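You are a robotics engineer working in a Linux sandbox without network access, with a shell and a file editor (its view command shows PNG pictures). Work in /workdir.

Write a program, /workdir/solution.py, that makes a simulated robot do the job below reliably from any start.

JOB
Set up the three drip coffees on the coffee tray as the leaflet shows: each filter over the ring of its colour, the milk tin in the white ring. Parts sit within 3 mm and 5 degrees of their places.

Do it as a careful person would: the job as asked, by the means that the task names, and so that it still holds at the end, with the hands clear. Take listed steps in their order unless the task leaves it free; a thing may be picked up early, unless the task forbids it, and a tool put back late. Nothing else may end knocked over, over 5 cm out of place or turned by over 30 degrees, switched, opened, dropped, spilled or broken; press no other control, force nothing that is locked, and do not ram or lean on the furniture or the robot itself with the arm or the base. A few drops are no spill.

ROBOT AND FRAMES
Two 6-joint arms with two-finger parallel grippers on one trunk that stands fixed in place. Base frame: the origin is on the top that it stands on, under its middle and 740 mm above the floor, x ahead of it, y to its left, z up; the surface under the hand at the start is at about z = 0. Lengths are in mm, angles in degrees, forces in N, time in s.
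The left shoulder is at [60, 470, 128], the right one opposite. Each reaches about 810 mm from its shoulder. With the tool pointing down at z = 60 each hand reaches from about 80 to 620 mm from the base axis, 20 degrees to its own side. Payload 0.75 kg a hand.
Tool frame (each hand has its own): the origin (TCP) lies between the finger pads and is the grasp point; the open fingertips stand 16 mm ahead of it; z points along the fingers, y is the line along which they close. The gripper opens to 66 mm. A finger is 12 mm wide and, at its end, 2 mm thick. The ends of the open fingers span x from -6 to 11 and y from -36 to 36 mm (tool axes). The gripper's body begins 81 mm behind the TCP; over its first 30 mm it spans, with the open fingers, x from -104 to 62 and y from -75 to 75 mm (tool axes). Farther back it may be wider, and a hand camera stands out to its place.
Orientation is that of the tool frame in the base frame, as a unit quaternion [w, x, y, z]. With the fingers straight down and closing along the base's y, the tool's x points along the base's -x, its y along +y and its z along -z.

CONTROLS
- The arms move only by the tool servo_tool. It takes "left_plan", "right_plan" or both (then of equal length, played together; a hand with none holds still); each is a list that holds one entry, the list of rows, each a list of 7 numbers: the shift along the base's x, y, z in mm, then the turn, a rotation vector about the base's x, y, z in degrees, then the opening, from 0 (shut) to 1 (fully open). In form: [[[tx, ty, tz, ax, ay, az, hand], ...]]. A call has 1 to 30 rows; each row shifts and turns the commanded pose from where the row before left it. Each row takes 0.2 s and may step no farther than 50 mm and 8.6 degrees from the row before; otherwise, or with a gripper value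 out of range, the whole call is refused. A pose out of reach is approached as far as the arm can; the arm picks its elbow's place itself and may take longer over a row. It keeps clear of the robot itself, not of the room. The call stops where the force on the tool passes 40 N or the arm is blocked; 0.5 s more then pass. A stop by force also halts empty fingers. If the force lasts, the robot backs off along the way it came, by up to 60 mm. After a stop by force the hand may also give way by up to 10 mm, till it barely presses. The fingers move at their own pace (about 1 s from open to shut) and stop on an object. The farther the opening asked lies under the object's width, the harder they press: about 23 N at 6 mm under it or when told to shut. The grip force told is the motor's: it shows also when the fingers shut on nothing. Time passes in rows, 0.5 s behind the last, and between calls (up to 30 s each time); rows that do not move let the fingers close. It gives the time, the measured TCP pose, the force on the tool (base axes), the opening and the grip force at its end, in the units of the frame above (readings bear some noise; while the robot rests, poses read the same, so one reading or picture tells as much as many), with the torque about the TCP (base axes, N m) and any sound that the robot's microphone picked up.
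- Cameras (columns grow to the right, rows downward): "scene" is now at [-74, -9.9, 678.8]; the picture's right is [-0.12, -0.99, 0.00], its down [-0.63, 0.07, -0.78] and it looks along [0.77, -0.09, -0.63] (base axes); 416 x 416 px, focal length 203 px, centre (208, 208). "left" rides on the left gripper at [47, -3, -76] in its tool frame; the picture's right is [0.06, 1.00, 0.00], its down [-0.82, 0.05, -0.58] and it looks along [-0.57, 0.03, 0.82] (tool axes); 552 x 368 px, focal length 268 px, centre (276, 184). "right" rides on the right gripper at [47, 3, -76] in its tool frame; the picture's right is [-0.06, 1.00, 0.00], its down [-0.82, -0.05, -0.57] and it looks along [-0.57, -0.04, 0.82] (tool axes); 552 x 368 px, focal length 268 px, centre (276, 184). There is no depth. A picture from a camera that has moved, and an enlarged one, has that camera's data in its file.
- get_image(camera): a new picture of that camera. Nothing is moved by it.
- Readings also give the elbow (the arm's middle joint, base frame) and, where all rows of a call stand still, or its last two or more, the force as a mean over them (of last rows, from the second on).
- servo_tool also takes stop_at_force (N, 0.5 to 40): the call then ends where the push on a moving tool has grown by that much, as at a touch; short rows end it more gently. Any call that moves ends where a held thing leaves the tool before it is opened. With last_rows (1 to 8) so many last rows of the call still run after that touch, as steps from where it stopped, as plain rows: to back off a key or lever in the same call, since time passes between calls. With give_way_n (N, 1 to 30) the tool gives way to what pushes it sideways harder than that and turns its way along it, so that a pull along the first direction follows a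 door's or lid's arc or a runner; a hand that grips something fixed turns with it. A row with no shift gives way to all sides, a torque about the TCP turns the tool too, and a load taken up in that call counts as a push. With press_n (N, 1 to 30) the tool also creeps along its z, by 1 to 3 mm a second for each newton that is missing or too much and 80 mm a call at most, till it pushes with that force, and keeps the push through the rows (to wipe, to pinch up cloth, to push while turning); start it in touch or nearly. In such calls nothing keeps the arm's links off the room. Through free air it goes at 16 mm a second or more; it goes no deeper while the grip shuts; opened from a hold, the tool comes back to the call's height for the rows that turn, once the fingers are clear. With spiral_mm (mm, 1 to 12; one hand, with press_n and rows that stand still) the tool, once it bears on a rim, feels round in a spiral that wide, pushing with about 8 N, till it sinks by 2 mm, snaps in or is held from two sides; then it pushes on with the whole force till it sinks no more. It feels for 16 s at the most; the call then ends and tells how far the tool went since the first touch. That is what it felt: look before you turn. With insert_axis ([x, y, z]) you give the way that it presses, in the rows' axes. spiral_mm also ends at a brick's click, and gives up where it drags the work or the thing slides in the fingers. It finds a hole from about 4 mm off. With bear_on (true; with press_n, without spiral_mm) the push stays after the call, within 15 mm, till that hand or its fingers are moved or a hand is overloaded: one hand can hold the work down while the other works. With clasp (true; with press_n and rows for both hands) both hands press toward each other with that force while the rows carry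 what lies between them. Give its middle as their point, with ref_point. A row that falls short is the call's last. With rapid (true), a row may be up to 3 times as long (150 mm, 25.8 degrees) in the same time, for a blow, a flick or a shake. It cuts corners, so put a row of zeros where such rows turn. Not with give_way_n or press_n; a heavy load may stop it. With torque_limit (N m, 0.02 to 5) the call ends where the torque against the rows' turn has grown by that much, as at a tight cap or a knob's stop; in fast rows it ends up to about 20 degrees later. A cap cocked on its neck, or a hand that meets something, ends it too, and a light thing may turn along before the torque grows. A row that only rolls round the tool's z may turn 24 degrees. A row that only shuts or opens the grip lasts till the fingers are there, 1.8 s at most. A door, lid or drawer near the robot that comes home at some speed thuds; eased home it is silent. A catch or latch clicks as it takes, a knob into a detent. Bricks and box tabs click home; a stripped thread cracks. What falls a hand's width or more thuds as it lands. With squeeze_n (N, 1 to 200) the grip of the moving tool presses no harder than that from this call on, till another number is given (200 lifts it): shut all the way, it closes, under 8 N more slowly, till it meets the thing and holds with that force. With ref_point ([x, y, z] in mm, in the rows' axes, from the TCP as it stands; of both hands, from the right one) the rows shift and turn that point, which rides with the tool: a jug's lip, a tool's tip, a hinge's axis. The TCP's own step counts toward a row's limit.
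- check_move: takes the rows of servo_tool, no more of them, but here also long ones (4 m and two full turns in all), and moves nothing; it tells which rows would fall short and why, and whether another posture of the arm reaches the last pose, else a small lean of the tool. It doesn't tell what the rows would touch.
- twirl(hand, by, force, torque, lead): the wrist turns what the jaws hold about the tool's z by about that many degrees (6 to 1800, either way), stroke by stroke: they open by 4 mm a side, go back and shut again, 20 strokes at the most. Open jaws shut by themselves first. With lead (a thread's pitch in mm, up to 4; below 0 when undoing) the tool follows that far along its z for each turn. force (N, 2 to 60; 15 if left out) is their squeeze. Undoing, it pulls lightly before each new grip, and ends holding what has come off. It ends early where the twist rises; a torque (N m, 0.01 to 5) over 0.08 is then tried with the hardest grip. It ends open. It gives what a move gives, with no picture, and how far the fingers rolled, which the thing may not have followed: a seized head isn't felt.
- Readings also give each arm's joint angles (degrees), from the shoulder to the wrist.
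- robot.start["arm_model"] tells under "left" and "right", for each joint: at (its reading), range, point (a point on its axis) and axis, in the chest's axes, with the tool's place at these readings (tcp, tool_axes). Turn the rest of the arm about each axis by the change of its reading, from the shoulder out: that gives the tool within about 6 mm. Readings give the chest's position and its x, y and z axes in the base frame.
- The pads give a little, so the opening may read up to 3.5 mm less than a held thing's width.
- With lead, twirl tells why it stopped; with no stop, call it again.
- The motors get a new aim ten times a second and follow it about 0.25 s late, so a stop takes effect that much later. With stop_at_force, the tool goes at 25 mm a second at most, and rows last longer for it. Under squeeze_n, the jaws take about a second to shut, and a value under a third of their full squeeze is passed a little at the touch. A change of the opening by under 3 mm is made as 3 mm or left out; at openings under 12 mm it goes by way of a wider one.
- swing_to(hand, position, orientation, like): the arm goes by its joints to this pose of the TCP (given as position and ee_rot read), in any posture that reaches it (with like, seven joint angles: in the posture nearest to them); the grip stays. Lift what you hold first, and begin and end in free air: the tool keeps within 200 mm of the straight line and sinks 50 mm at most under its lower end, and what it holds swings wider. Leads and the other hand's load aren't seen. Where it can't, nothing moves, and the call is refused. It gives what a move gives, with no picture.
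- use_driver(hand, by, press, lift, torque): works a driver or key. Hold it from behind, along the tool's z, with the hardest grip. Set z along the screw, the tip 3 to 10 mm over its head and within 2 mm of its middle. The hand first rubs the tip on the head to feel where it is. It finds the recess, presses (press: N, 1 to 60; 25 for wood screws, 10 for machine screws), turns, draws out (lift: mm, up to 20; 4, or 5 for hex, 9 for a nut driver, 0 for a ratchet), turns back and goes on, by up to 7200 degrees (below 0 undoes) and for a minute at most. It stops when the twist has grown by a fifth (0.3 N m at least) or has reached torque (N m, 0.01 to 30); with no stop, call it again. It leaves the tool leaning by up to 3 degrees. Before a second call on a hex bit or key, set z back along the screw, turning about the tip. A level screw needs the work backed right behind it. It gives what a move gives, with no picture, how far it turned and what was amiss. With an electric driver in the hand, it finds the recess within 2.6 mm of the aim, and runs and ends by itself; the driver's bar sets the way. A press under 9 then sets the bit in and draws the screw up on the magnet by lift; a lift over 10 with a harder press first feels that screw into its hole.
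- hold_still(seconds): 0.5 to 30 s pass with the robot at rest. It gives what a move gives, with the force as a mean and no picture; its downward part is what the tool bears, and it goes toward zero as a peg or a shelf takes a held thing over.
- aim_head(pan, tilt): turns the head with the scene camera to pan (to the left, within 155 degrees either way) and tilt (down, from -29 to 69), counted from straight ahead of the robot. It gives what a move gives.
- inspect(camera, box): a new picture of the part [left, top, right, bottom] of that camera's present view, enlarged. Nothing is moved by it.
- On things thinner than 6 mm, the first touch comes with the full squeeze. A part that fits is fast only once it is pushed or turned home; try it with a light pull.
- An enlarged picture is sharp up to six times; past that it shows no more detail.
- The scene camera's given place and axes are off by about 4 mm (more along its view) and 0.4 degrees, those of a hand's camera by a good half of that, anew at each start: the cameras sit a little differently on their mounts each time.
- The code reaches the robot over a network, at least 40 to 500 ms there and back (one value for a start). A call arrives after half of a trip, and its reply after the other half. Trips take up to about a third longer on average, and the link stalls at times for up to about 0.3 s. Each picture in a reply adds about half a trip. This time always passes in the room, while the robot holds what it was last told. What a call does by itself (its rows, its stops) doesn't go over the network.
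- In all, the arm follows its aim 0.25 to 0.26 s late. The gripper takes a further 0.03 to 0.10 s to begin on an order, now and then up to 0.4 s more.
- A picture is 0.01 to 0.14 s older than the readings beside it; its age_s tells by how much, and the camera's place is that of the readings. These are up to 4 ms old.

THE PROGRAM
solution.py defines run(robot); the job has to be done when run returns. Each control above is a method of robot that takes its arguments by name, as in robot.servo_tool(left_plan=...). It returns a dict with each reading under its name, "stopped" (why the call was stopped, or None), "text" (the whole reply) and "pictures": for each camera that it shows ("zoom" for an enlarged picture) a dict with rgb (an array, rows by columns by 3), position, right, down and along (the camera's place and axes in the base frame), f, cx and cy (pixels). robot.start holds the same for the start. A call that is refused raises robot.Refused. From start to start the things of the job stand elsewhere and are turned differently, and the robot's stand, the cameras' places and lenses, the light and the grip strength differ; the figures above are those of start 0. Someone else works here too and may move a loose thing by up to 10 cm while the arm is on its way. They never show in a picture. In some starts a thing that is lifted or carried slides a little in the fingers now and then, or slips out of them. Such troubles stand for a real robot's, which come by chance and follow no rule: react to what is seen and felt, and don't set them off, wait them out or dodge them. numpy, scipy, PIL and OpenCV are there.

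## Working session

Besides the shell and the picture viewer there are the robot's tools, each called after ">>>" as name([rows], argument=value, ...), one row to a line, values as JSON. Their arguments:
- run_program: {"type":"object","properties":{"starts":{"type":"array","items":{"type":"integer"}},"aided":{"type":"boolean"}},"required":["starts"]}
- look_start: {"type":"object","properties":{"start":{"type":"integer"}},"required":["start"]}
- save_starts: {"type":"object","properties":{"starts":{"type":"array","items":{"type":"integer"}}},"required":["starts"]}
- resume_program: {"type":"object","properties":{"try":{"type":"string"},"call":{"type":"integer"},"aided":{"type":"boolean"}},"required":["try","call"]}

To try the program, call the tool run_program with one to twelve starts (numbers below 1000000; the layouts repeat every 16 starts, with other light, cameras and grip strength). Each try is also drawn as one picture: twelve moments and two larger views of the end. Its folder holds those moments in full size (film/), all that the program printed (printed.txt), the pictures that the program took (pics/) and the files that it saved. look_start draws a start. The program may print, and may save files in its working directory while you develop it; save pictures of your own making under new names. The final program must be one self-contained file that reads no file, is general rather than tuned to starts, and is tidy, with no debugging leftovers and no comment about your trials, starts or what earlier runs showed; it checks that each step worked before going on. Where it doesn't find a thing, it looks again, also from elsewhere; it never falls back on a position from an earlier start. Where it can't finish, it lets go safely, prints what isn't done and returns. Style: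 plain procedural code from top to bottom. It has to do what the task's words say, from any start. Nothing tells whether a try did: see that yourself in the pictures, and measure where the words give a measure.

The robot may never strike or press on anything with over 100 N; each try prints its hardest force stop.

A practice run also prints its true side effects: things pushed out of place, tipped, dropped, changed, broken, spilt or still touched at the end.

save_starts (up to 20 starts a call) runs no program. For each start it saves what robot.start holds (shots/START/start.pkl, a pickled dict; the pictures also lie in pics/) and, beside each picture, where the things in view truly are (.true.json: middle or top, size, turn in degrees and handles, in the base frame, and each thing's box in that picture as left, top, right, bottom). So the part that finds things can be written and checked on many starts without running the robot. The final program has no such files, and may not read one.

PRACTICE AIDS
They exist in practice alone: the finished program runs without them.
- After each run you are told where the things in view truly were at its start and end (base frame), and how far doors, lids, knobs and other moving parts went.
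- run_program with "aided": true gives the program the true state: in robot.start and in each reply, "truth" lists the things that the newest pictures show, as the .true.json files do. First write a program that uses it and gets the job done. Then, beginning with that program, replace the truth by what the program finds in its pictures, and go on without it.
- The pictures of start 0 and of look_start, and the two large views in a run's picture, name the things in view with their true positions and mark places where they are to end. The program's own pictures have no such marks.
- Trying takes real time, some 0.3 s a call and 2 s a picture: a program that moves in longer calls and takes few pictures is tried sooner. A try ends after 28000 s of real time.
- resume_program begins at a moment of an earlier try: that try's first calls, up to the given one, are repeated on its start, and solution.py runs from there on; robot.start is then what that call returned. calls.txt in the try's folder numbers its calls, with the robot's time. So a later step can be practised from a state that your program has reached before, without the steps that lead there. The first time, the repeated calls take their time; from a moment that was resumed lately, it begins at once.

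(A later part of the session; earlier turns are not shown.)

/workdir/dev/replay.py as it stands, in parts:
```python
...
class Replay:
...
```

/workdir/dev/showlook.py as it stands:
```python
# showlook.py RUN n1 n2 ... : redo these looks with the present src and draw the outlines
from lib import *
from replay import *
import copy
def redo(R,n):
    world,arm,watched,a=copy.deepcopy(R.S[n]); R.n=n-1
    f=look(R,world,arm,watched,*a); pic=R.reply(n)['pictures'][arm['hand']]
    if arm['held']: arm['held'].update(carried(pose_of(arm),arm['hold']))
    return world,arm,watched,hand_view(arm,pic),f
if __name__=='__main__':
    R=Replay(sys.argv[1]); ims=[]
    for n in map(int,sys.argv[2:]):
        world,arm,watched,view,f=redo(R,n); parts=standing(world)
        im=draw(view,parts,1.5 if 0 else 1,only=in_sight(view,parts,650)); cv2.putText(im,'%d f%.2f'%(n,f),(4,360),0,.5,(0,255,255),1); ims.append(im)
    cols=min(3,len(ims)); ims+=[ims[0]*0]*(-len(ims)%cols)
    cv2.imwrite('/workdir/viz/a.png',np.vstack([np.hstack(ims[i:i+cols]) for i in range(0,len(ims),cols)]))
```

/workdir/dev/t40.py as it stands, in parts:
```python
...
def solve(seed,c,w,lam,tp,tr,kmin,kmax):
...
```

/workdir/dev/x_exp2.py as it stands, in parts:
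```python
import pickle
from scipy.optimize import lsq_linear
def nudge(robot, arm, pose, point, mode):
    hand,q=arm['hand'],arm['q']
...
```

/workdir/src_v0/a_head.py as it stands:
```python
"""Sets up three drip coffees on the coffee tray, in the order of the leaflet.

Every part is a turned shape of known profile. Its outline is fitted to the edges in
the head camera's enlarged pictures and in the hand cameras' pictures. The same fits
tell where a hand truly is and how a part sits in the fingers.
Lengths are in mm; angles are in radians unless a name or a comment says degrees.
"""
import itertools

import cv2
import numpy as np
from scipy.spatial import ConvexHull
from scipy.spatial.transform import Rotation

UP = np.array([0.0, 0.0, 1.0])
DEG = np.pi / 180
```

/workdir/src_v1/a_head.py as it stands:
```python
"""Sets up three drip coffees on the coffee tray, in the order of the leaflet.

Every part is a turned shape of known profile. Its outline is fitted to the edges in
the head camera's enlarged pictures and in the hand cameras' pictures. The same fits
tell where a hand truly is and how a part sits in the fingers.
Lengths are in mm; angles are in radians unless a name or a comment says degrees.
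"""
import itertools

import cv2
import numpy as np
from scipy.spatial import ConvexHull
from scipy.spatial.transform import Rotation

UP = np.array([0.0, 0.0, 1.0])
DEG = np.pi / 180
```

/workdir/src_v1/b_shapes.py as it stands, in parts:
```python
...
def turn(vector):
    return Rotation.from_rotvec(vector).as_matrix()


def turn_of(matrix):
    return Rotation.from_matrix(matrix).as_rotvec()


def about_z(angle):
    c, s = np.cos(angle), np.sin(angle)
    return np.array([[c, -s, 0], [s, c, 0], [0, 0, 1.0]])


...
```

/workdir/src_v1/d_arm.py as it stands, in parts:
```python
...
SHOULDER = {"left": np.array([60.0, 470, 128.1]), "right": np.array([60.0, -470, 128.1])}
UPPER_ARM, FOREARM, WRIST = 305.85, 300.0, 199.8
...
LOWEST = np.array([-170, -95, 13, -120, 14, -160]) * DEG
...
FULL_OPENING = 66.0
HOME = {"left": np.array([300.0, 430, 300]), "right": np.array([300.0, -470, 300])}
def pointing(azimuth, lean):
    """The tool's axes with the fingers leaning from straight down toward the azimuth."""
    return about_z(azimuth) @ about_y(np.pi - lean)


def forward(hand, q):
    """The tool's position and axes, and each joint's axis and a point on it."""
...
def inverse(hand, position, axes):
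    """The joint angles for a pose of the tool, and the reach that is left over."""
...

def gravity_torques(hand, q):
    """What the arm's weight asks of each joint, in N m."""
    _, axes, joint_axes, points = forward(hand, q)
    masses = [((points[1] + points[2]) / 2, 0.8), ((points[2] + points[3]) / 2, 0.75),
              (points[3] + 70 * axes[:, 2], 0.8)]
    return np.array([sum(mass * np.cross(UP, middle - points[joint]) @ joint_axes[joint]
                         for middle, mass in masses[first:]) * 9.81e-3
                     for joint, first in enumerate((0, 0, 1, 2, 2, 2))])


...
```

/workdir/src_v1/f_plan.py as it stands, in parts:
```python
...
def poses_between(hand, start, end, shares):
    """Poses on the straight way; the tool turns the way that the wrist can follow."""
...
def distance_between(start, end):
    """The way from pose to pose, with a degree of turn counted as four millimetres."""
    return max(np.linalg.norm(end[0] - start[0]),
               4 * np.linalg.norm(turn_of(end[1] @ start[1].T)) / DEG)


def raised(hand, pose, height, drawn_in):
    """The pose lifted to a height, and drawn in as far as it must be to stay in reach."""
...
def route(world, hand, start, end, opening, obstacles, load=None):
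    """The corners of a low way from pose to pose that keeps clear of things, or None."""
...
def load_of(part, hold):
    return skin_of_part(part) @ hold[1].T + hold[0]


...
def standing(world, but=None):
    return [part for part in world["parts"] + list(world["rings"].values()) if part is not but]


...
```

```bash
cd /workdir; cat > src/g_motion.py <<'E'
# ---------------------------------------------------------------- moving an arm

# The hand lies off its reading by: joint offsets, sag of four joints per N m, shift and
# tilt of the shoulder, shift and tilt of the tool, and a rest that holds only nearby.
ERROR_SIZES = np.r_[np.array([1, 1, 1, 2, 2, 3, 0.3, 0.5, 2, 2]) * DEG, 6, 6, 3, 0.5 * DEG, 0.5 * DEG,
                    0.7, 0.7, 0.7, 0.3 * DEG, 0.3 * DEG, [0.5] * 3, [0.12 * DEG] * 3]
NEARBY = slice(20, 26)
# A joint rests off its command by a sag, and by friction against its last motion.
SAG_PER_TORQUE = np.array([0, -0.18, -0.13, -1.6, -1.0, 0]) * DEG
FRICTION = np.array([0.33, 0.15, 0, 0, 0.1, 0.2]) * DEG
FRICTION_PER_TORQUE = np.array([0, 0.09, 0.135, 0, 0, 0]) * DEG
SQUEEZE = 16
NUDGE = 4.0


def new_arm(hand, reply):
    arm = {"hand": hand, "errors": np.zeros(len(ERROR_SIZES)), "spread": np.diag(ERROR_SIZES ** 2),
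           "directions": np.zeros(6), "lead": np.zeros(6), "opening": FULL_OPENING, "held": None,
           "looked_from": np.zeros(3)}
    note_reading(arm, reply)
    return arm


def note_reading(arm, reply):
    hand = arm["hand"]
    w, x, y, z = reply[hand + "_ee_rot"]
    arm["read"] = np.array(reply[hand + "_position"], float), Rotation.from_quat([x, y, z, w]).as_matrix()
    arm["q"] = inverse(hand, *arm["read"])[0]
    arm["width"] = reply[hand + "_opening"]
    arm["posture"] = list(reply[hand + "_joint angles"])


def true_pose(hand, q, errors):
    """Where the tool truly is at these joint readings."""
    sag = np.r_[0, errors[6:10], 0] * gravity_torques(hand, q)
    position, axes = forward(hand, q + errors[:6] + sag)[:2]
    tilt = turn([*errors[13:15], 0])
    position = tilt @ (position + axes @ errors[15:18] - SHOULDER[hand]) + SHOULDER[hand]
    return (position + errors[10:13] + errors[20:23],
            turn(errors[23:]) @ tilt @ axes @ turn([*errors[18:20], 0]))


def pose_of(arm):
    return true_pose(arm["hand"], arm["q"], arm["errors"])


def twist_between(start, end):
    return np.r_[end[0] - start[0], turn_of(end[1] @ start[1].T)]


def joints_for(arm, pose):
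    """The readings at which the tool truly takes the pose; short of reach it leans more."""
    hand, aim = arm["hand"], pose
    for _ in range(3):
        q = inverse(hand, *aim)[0]
        read, true = forward(hand, q), true_pose(hand, q, arm["errors"])
        aim = read[0] + pose[0] - true[0], pose[1] @ true[1].T @ read[1]
    return inverse(hand, *leaned(hand, aim, 2))[0]


def lag_of(arm, q, directions):
    """How far the commands lead the joints when these come in the given directions."""
    torques = gravity_torques(arm["hand"], q)
    return SAG_PER_TORQUE * torques + directions * (FRICTION + FRICTION_PER_TORQUE * np.abs(torques))


def command_for(arm, q, directions):
    command = q + lag_of(arm, q, directions) + arm["lead"]
    command[2] = max(command[2], LOWEST[2])
    return forward(arm["hand"], command)[:2]


def swing(robot, arm, command):
    """Moves the arm by its joints, which also makes its commanded pose known."""
    x, y, z, w = Rotation.from_matrix(command[1]).as_quat().tolist()
    reply = robot.swing_to(hand=arm["hand"], position=command[0].tolist(), orientation=[w, x, y, z],
                           like=arm["posture"])
    note_reading(arm, reply)
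    arm["command"] = command


def send(robot, arm, commands):
    """Plays commanded poses as rows. Returns whether they ran without a stop."""
    rows = []
    for command in commands:
        twist = twist_between(arm["command"], command) / [1, 1, 1, DEG, DEG, DEG]
        count = int(max(np.linalg.norm(twist[:3]) / 48, np.linalg.norm(twist[3:]) / 8.4)) + 1
        rows += [[*(twist / count).tolist(), arm["opening"] / FULL_OPENING]] * count
        arm["command"] = command
    for first in range(0, len(rows), 30):
        reply = robot.servo_tool(**{arm["hand"] + "_plan": [rows[first:first + 30]]}, squeeze_n=SQUEEZE)
        note_reading(arm, reply)
        if reply["stopped"]:
            arm["directions"], arm["lead"] = np.zeros(6), np.zeros(6)
            swing(robot, arm, command_for(arm, arm["q"], 0))
            return False
    return True


def set_opening(robot, arm, opening):
    arm["opening"] = opening
    return send(robot, arm, [arm["command"]] * 2)


def follow(robot, arm, corners):
    """Takes the tool along straight legs, each begun and ended slowly."""
    pose, q, commands = pose_of(arm), arm["q"], []
    arm["lead"] = np.zeros(6)
    for corner in corners:
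        way = distance_between(pose, corner)
        times = np.linspace(0, 1, int(min(27, 2 + way / 40 + 0.7 * np.sqrt(way))) + 1)
        shares = times ** 2 * (3 - 2 * times)
        path = np.array([q] + [joints_for(arm, each)
                               for each in poses_between(arm["hand"], pose, corner, shares[1:])])
        directions = np.clip(np.diff(path, axis=0) / np.diff(shares)[:, None] / (0.04 * DEG), -1, 1)
        leg = [command_for(arm, q, 0.7 * directions[0])]
        leg += [command_for(arm, each, direction) for each, direction in zip(path[1:], directions)]
        if len(commands) + len(leg) > 29:
            if not send(robot, arm, commands):
                return False
            commands = []
        pose, q, commands = corner, path[-1], commands + leg
        arm["directions"] = directions[-1]
    return send(robot, arm, commands)


def place_of(pose, point):
    return pose[0] + pose[1] @ point


def nudge(robot, arm, shift, axes, point, way):
    """A small step that shifts a point of the tool, and turns the tool toward the axes if it can.

    The wrist makes the fine corrections. The three big joints stick, so they only go on
    in the directions that the way of approach asks of them.
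    """
    hand, q, last = arm["hand"], arm["q"], arm["directions"]
    position, read, joint_axes, joint_points = forward(hand, q)
    slopes = np.c_[np.cross(joint_axes, position + read @ point - joint_points), joint_axes].T
    onward = np.linalg.solve(slopes, np.r_[way, 0, 0, 0])
    allowed = np.where(np.abs(onward) > 0.04 * DEG, np.sign(onward), np.rint(last))[:3]
    low = np.r_[np.where(allowed < 0, -1, -1e-6), -1, -1, -1]
    high = np.r_[np.where(allowed > 0, 1, 1e-6), 1, 1, 1]
    weights = 1 / np.array([0.3, 0.3, 0.6, 1.5 * DEG, 1.5 * DEG, 1.0 * DEG])
    wanted = np.r_[shift, turn_of(axes @ pose_of(arm)[1].T)]
    step = lsq_linear(np.vstack([slopes * weights[:, None], np.eye(6) / (5 * DEG)]),
                      np.r_[wanted * weights, np.zeros(6)], (low, high)).x
    lead = inverse(hand, *arm["command"])[0] - q - lag_of(arm, q, last)
    arm["lead"] = np.clip((arm["lead"] + lead) / 2, -0.8 * DEG, 0.8 * DEG)
    arm["directions"] = np.where(np.abs(step) > 0.02 * DEG, np.sign(step), last)
    return send(robot, arm, [command_for(arm, q + step, arm["directions"])])


def ease_to(robot, arm, pose, point, way, tolerance, gate=0.0):
    """Feeds a point of the tool along the way to where the pose puts it, and mends its aim.

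    The gate, so far before the end, is passed only when well aimed. Returns whether the
    point got there; it may have gone a little past.
    """
    waits = 0
    for _ in range(24):
        miss = place_of(pose, point) - place_of(pose_of(arm), point)
        ahead = miss @ way
        aside = miss - ahead * way
        advance = np.clip(ahead, 0, NUDGE)
        if ahead < 1.2 and np.linalg.norm(aside) < tolerance + max(0, -ahead - 1) / 2 + waits / 8:
            return True
        if ahead > gate > 0 and np.linalg.norm(aside) > 1 + waits / 8:
            advance = min(advance, max(0, ahead - gate - 3))
        waits = waits + 1 if advance < 1.2 else 0
        if not nudge(robot, arm, aside + advance * way, pose[1], point, way):
            return False
        moved = ahead - (place_of(pose, point) - place_of(pose_of(arm), point)) @ way
        arm["held_up"] = arm.get("held_up", 0) + 1 if advance > 1.2 and moved < 0.5 else 0
        if arm["held_up"] == 4:
            break
    arm["held_up"] = 0
    return False


def travel(robot, world, arm, pose, anyhow=False):
    """Takes the hand and what it holds to a pose, over the things in between.

    With anyhow, it takes the highest way where no way keeps the usual room.
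    """
    hand, held, start = arm["hand"], arm["held"], pose_of(arm)
    load = None if held is None else load_of(held, arm["hold"])
    opening = arm["width"] if held else max(arm["width"], arm["opening"])
    corners = route(world, hand, start, pose, opening, standing(world, held), load)
    if corners is None:
        if not anyhow:
            return False
        corners = [raised(hand, start, 320, 0), raised(hand, pose, 320, 0), pose]
    ways = [distance_between(a, b) for a, b in zip([start] + corners, corners)]
    return follow(robot, arm, [corner for corner, way in zip(corners[:-1], ways) if way > 1] + [pose])


def park(robot, world, arm):
    """Takes the hand out of the way and out of the head camera's sight."""
    home = HOME[arm["hand"]], pointing(0, 0)
    for _ in range(3):
        if distance_between(pose_of(arm), home) > 50:
            travel(robot, world, arm, home, anyhow=True)


E
python3 - <<'E'
import re
def sub(f,a,b):
    s=open(f).read(); assert a in s,(f,a); open(f,'w').write(s.replace(a,b))
sub('src/a_head.py','from scipy.spatial import ConvexHull','from scipy.optimize import lsq_linear\nfrom scipy.spatial import ConvexHull')
sub('src/d_arm.py','''def gravity_torques''','''def leaned(hand, pose, spare):
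    """The pose, leaning outward as much more as it takes to leave that reach to spare."""
    position, axes = pose
    for _ in range(12):
        q, left_over = inverse(hand, position, axes)
        if left_over > spare:
            break
        axes = turn(about_z(q[0])[:, 1] * (left_over - spare - 0.5) / WRIST) @ axes
    return position, axes


def gravity_torques''')
sub('src/g_motion.py','''    waits = 0
    for _ in range(24):
        miss = place_of(pose, point) - place_of(pose_of(arm), point)
        ahead = miss @ way
        aside = miss - ahead * way
        advance''','''    waits, pushes, nearest = 0, 0, np.inf
    for _ in range(24):
        miss = place_of(pose, point) - place_of(pose_of(arm), point)
        ahead = miss @ way
        aside = miss - ahead * way
        if ahead < nearest - 1:
            nearest, pushes = ahead, 0
        advance''')
sub('src/g_motion.py','''        if not nudge(robot, arm, aside + advance * way, pose[1], point, way):
            return False
        moved = ahead - (place_of(pose, point) - place_of(pose_of(arm), point)) @ way
        arm["held_up"] = arm.get("held_up", 0) + 1 if advance > 1.2 and moved < 0.5 else 0
        if arm["held_up"] == 4:
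            break
    arm["held_up"] = 0
    return False
''','''        pushes += advance / NUDGE
        if pushes > 3.5 or not nudge(robot, arm, aside + advance * way, pose[1], point, way):
            break
    return False
''')
E
cat > dev/t42.py <<'E'
# false-alarm check: loose marks with low share in successful looks
from showlook import *
import lib
for run in sys.argv[1:]:
    R=Replay(run); out=[]; N=0
    for n,(world,arm,watched,a) in list(R.S.items())[::2]:
        marks=[]
        f0=lib.fit
        def spy(s,u,p,*a,**k):
            r=f0(s,u,p,*a,**k)
            if len(s)>1: marks[:]=[(m,x) for (v,m),x in zip(s,r)]
            return r
        lib.fit=spy; world,arm,watched,view,f=redo(R,n); lib.fit=f0
        for m,(s,c) in marks:
            N+=c>40
            if c>40 and s<0.3 and f>0.45: out.append('%d:%s%s %.2f/%d'%(n,m['kind'],'*' if m.get('ring') else '',s,c))
    print(run,N,' '.join(out),flush=True)
E
cd dev; (OMP_NUM_THREADS=1 python3 t42.py 014_start3 014_start5 014_start6 014_start8 & OMP_NUM_THREADS=1 python3 t42.py 014_start7 014_start13 014_start14 014_start12; wait)
```

```text
014_start3 215 
014_start7 225 
014_start5 210 
014_start13 208 18:ring 0.27/47 39:disc 0.20/44
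014_start6 194 
014_start14 223 
014_start8 78 
014_start12 57 
```

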